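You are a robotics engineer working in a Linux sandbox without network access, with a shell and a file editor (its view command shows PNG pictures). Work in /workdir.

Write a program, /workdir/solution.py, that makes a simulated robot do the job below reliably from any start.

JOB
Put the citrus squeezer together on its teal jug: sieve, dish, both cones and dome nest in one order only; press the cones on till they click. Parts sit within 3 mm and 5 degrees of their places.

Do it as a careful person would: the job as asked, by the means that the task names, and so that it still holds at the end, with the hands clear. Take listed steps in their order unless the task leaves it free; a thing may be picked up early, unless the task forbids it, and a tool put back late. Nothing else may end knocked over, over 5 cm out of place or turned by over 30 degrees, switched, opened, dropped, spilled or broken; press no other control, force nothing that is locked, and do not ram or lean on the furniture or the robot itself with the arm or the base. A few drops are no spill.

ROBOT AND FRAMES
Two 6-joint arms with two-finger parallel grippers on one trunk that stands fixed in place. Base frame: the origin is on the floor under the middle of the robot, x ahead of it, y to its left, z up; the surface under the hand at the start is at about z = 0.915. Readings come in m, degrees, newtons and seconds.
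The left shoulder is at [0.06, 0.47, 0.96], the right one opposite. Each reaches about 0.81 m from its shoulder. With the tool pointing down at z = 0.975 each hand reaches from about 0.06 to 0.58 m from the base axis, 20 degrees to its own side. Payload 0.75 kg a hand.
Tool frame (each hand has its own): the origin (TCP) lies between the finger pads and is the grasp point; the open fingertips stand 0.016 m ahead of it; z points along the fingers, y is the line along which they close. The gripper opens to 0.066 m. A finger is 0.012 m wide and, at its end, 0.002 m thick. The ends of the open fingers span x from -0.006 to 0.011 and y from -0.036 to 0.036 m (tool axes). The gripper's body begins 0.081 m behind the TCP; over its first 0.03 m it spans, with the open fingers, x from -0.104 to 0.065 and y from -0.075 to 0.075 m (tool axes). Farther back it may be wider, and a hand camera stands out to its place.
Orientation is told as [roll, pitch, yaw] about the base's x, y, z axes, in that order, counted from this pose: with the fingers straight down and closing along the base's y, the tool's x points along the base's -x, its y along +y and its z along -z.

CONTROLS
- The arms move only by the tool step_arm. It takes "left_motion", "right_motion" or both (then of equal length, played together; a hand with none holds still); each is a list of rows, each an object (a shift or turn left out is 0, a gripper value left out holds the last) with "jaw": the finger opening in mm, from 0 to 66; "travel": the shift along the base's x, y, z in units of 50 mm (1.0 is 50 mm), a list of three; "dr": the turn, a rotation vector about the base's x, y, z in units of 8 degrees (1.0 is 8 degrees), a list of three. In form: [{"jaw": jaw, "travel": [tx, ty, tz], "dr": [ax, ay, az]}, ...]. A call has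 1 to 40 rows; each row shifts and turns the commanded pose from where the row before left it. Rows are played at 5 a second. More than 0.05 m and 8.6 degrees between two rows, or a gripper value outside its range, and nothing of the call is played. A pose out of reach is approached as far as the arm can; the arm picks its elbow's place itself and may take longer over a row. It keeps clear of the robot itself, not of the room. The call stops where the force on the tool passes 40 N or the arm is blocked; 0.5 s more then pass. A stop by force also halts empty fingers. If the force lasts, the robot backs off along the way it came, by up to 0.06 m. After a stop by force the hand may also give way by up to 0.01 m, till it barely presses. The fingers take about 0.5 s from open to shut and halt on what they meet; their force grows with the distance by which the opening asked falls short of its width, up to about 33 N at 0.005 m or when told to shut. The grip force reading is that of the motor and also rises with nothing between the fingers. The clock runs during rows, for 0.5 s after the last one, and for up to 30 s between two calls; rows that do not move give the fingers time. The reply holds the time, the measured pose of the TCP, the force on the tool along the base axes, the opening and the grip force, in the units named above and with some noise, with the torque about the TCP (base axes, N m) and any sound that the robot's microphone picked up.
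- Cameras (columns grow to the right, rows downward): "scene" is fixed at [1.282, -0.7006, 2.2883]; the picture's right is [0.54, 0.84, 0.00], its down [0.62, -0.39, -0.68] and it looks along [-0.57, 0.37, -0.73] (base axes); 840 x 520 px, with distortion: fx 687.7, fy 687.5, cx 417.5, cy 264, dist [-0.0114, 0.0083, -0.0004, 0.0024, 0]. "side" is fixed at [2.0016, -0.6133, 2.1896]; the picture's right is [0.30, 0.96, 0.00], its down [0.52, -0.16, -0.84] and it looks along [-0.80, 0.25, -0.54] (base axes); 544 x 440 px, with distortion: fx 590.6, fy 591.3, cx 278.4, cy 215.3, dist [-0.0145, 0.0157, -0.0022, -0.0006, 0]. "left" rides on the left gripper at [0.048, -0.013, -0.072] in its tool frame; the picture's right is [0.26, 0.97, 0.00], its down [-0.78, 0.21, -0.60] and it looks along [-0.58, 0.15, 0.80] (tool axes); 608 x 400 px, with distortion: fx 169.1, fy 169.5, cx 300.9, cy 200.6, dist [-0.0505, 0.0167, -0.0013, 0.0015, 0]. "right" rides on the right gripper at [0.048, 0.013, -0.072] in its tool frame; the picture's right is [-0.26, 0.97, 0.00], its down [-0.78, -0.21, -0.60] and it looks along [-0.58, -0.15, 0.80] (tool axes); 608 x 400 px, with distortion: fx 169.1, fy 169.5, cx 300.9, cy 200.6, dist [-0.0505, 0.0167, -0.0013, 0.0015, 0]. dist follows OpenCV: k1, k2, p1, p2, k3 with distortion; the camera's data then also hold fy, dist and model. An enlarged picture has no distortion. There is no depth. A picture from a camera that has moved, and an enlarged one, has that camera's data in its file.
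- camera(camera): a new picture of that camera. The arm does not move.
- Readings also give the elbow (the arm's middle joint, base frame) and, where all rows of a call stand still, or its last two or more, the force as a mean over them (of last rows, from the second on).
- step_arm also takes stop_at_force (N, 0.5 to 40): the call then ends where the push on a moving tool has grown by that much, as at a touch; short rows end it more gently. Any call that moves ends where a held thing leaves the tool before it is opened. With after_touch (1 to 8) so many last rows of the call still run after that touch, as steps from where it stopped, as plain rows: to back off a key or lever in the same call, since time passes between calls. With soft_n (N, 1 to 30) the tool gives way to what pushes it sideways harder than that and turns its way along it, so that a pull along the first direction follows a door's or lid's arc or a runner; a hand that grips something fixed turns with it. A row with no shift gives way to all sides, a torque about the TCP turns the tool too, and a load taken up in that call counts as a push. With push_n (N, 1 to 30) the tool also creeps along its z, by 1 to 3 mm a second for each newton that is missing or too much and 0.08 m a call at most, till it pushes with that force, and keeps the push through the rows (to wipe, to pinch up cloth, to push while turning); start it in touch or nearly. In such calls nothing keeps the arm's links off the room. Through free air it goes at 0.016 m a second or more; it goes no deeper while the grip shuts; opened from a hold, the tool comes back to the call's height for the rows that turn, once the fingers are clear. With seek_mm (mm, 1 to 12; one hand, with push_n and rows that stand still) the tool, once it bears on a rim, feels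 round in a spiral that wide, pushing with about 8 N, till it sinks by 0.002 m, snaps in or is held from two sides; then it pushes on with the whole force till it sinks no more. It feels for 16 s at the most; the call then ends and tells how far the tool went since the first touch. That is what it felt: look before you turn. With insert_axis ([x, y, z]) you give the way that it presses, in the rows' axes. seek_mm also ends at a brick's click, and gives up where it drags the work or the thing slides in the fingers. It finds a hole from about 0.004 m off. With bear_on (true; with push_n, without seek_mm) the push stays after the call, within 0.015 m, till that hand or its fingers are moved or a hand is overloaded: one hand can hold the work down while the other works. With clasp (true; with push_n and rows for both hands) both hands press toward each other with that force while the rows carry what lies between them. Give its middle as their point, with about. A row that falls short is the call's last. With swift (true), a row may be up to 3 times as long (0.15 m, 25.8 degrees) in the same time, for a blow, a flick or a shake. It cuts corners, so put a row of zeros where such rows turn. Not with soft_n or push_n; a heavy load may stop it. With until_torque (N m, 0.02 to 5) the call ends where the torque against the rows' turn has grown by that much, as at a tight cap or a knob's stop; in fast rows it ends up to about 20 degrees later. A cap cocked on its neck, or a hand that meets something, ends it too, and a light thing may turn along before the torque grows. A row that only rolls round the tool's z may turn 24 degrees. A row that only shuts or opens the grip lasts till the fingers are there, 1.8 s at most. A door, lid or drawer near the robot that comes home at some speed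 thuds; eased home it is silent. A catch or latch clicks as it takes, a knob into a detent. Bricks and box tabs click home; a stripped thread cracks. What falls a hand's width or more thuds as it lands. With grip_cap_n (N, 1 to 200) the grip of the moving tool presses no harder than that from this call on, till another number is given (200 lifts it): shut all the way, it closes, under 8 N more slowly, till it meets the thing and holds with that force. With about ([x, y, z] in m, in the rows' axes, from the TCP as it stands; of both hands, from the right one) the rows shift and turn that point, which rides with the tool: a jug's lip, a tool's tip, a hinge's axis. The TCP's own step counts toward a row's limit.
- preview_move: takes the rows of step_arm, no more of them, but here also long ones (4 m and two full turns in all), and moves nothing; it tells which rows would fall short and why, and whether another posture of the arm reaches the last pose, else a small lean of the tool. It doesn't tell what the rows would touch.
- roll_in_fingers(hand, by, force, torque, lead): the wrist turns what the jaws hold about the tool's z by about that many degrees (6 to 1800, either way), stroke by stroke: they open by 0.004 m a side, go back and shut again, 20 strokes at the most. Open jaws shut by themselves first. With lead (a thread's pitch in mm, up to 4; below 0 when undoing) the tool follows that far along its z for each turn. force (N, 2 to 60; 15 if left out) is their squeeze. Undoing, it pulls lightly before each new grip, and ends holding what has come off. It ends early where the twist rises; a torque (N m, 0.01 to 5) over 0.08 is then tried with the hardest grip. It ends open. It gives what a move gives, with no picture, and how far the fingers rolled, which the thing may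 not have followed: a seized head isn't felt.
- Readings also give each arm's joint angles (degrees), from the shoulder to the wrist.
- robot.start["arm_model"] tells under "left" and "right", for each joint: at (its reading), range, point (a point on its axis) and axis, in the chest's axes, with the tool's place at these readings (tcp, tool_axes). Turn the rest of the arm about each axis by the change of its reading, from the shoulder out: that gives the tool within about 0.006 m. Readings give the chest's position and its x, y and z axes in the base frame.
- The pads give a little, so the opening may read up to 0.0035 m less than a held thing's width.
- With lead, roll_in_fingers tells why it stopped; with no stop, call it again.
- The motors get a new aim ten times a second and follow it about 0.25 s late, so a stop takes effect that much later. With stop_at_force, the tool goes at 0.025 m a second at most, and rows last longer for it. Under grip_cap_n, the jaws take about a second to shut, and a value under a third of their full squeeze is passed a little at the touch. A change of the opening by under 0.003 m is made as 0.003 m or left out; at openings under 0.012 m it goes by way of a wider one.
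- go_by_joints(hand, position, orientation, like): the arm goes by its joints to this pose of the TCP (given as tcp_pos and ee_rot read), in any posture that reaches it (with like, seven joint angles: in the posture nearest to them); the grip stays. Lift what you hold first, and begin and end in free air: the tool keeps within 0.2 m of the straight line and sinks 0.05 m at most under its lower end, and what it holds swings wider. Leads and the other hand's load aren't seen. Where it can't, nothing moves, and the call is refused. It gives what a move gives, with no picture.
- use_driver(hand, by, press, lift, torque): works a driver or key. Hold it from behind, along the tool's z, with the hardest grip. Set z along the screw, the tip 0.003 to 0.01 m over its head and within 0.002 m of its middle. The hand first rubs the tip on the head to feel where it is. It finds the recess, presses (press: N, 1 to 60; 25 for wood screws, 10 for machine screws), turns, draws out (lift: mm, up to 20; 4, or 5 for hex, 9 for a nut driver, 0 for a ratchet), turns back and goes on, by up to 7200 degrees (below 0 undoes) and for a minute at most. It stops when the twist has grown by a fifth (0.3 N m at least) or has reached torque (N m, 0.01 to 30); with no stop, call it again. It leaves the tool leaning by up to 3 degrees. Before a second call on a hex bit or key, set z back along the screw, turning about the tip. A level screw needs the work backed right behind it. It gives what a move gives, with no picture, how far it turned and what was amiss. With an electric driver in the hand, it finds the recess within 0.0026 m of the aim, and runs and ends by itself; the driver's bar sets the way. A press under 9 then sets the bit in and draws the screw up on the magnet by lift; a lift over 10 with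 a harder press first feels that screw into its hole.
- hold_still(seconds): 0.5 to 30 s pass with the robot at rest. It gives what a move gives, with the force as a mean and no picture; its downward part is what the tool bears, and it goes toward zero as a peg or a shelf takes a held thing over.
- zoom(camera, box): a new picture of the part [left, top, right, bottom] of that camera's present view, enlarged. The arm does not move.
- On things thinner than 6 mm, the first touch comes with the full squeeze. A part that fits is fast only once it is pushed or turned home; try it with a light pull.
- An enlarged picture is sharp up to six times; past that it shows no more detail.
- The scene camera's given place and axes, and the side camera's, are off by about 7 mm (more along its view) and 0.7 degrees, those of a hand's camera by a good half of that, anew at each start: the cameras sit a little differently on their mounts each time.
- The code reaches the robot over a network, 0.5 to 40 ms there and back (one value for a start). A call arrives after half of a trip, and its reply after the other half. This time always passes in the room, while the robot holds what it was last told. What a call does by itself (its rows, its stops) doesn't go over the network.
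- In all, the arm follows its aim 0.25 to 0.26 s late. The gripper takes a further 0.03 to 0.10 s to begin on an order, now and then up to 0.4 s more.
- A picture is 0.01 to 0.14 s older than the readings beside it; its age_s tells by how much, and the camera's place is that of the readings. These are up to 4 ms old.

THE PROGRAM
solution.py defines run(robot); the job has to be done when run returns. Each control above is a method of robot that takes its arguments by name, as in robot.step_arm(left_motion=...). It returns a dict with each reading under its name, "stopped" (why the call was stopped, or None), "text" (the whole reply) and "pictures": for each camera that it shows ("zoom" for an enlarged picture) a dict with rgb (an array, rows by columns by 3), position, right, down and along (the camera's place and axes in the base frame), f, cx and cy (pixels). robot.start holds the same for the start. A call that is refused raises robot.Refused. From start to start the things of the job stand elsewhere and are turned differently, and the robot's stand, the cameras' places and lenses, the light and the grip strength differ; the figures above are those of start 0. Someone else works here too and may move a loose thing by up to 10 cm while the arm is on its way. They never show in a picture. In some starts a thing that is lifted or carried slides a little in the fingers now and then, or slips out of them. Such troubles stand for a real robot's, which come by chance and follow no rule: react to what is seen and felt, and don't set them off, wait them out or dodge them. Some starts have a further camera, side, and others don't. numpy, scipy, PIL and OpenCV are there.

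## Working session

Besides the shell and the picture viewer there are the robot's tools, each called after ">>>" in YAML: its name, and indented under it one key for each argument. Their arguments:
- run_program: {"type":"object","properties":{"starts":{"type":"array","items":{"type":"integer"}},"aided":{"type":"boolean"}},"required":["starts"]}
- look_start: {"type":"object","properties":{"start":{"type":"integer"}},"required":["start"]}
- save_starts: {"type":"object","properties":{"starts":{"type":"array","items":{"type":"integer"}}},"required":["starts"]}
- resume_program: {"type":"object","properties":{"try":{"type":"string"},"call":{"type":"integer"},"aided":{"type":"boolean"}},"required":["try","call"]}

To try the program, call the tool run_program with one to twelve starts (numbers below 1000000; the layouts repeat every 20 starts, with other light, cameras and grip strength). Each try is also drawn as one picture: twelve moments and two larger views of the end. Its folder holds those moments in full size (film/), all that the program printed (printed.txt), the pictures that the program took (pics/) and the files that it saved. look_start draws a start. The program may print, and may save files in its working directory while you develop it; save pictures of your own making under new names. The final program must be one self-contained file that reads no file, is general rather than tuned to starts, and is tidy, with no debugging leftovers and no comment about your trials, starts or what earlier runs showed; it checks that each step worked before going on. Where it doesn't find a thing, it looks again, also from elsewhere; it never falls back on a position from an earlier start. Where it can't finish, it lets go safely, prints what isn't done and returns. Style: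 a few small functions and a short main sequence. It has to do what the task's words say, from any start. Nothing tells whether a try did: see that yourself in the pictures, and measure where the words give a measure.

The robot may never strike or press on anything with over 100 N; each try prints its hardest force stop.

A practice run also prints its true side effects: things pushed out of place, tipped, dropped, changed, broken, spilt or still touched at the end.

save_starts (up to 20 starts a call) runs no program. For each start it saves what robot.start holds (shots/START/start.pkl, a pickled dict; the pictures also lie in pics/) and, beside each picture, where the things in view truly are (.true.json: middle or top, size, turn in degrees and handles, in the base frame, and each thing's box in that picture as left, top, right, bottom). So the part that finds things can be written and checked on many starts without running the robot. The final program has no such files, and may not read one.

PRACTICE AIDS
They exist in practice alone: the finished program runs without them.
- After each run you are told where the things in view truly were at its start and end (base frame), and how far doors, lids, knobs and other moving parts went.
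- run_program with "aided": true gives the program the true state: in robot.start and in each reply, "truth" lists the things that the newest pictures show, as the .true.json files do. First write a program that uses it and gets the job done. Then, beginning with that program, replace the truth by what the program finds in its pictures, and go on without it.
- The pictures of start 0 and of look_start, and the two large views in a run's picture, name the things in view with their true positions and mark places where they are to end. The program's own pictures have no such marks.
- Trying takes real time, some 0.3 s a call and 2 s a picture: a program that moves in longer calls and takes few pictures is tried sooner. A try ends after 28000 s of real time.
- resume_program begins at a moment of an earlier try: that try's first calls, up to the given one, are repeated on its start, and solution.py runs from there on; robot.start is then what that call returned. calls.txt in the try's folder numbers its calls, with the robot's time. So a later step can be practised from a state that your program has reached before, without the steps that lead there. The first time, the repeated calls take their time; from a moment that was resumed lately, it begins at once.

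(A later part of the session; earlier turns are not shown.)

View /workdir/dev/lost.png

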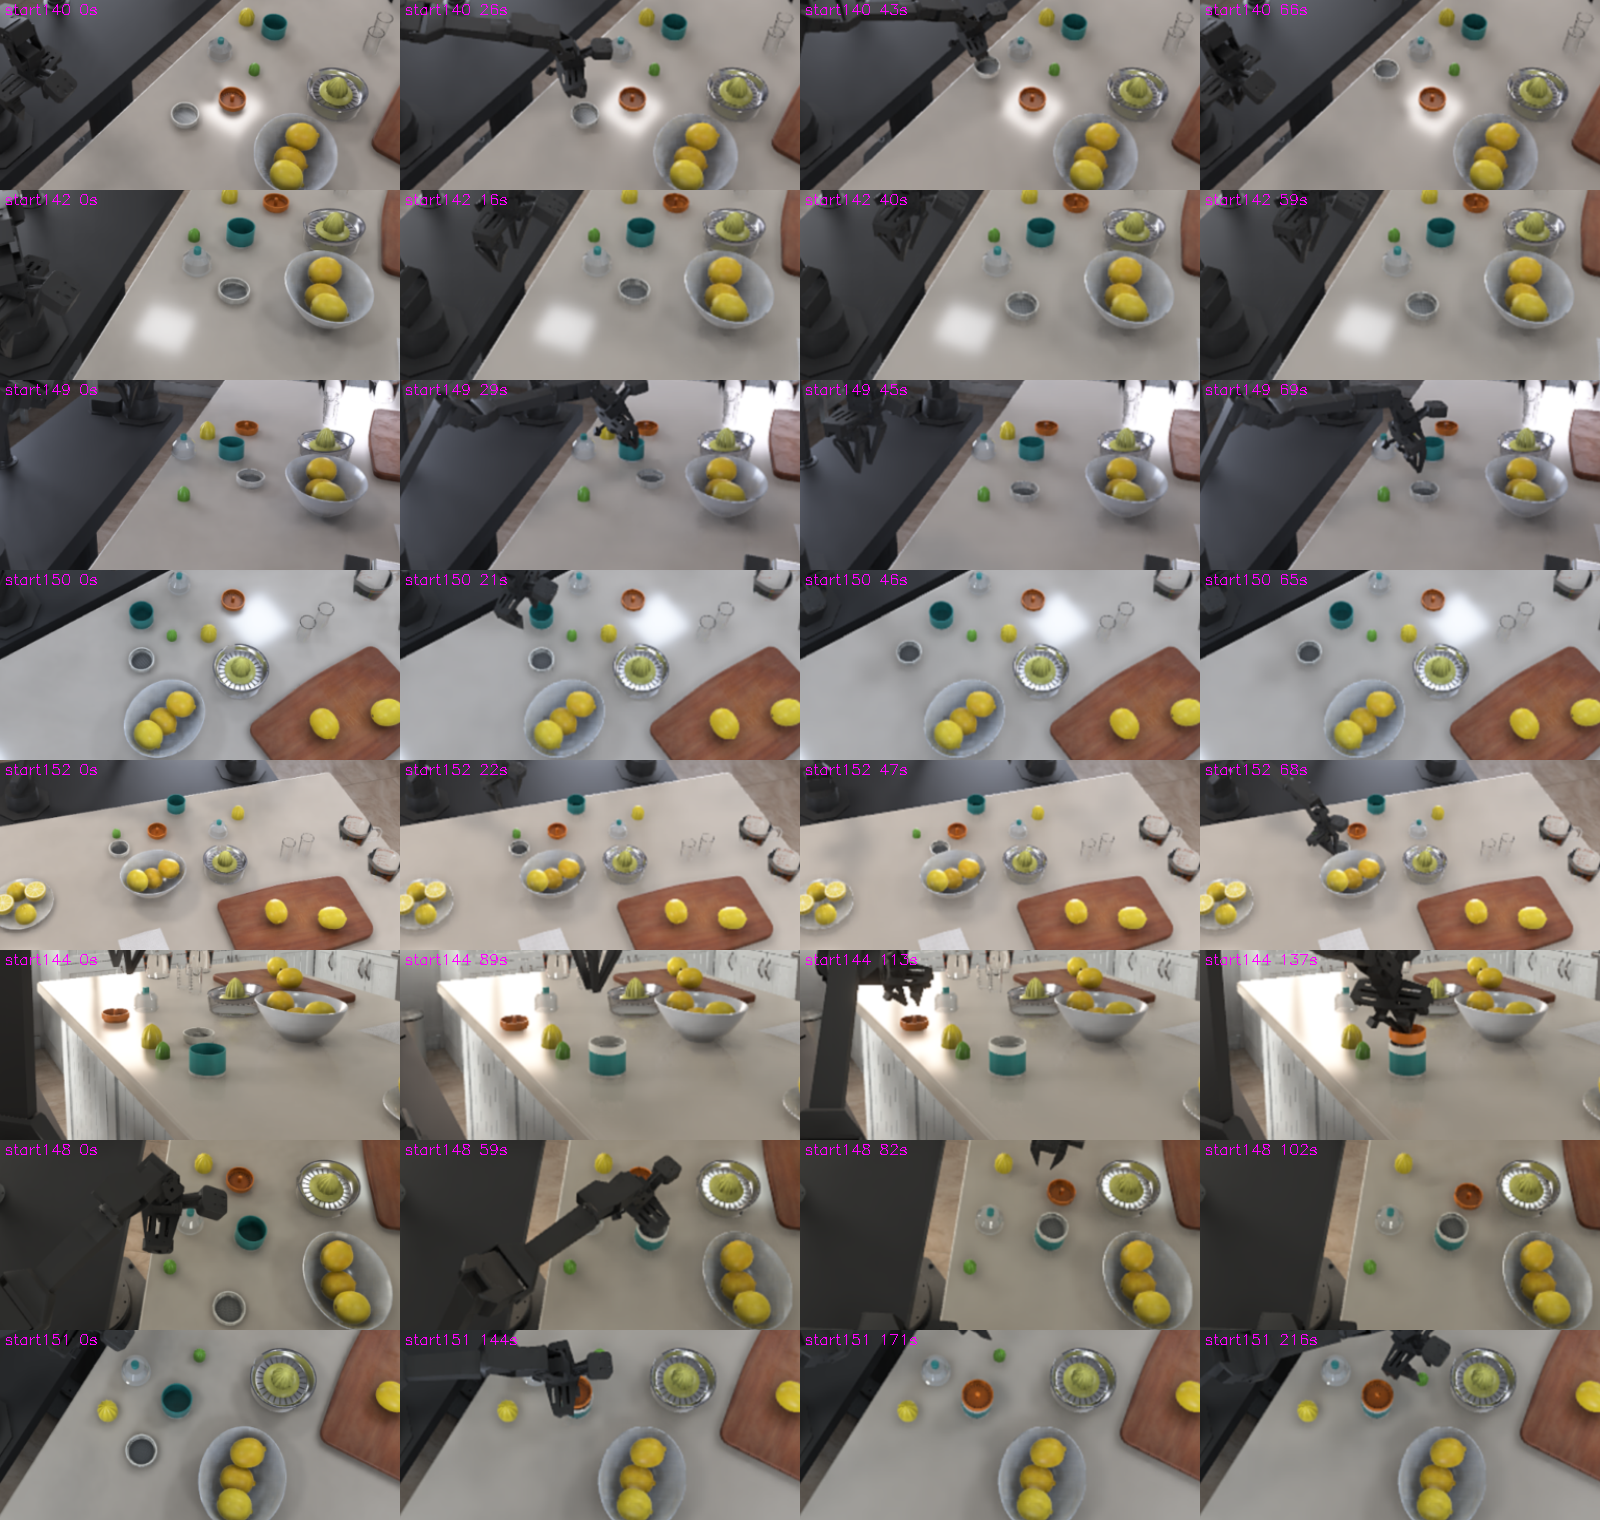

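View /workdir/dev/ends.png

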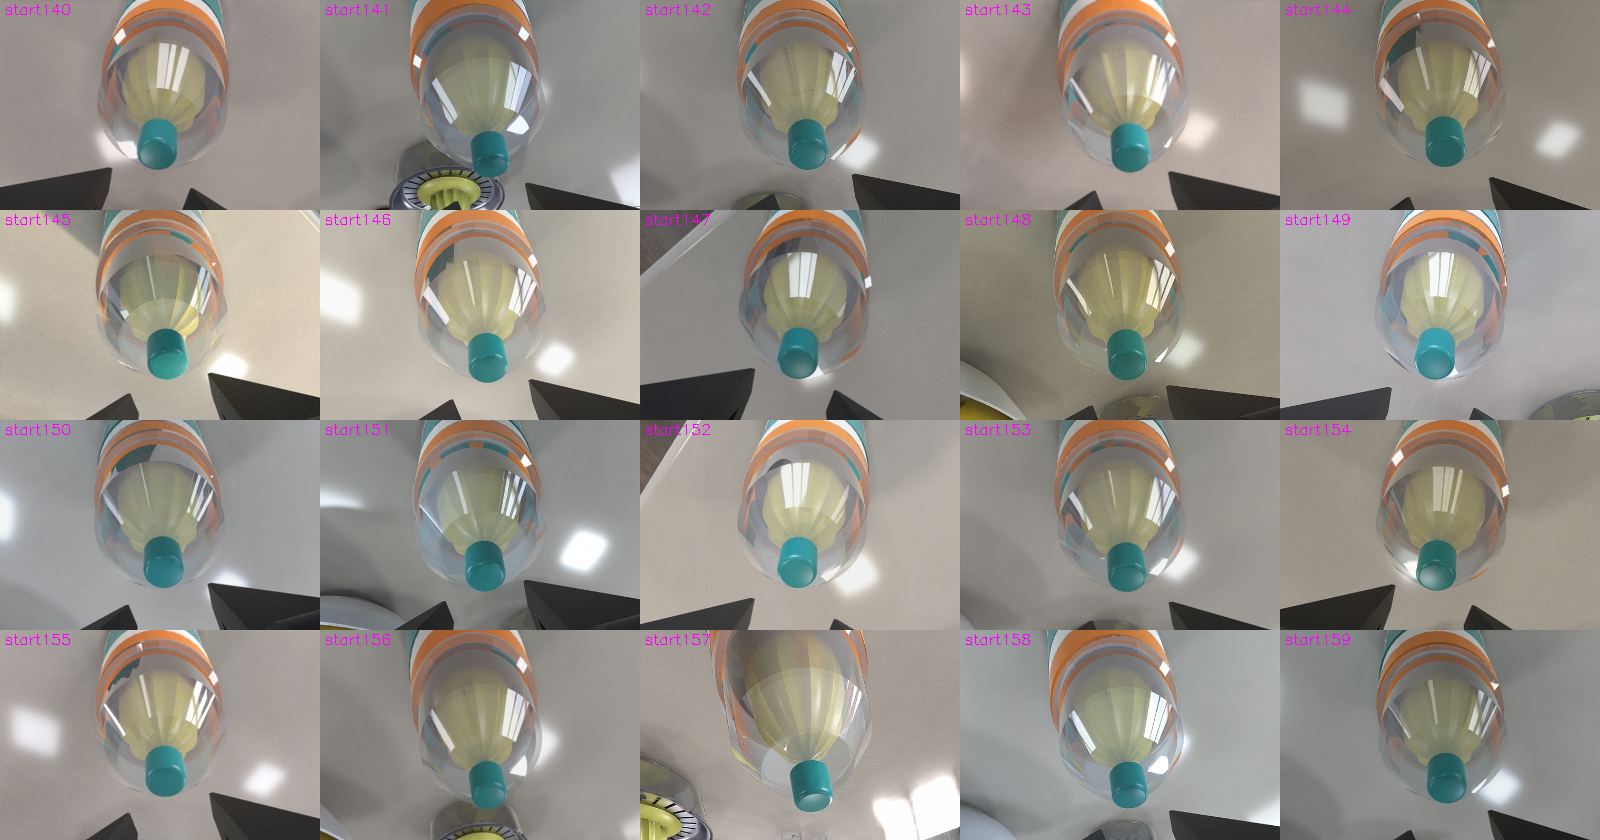

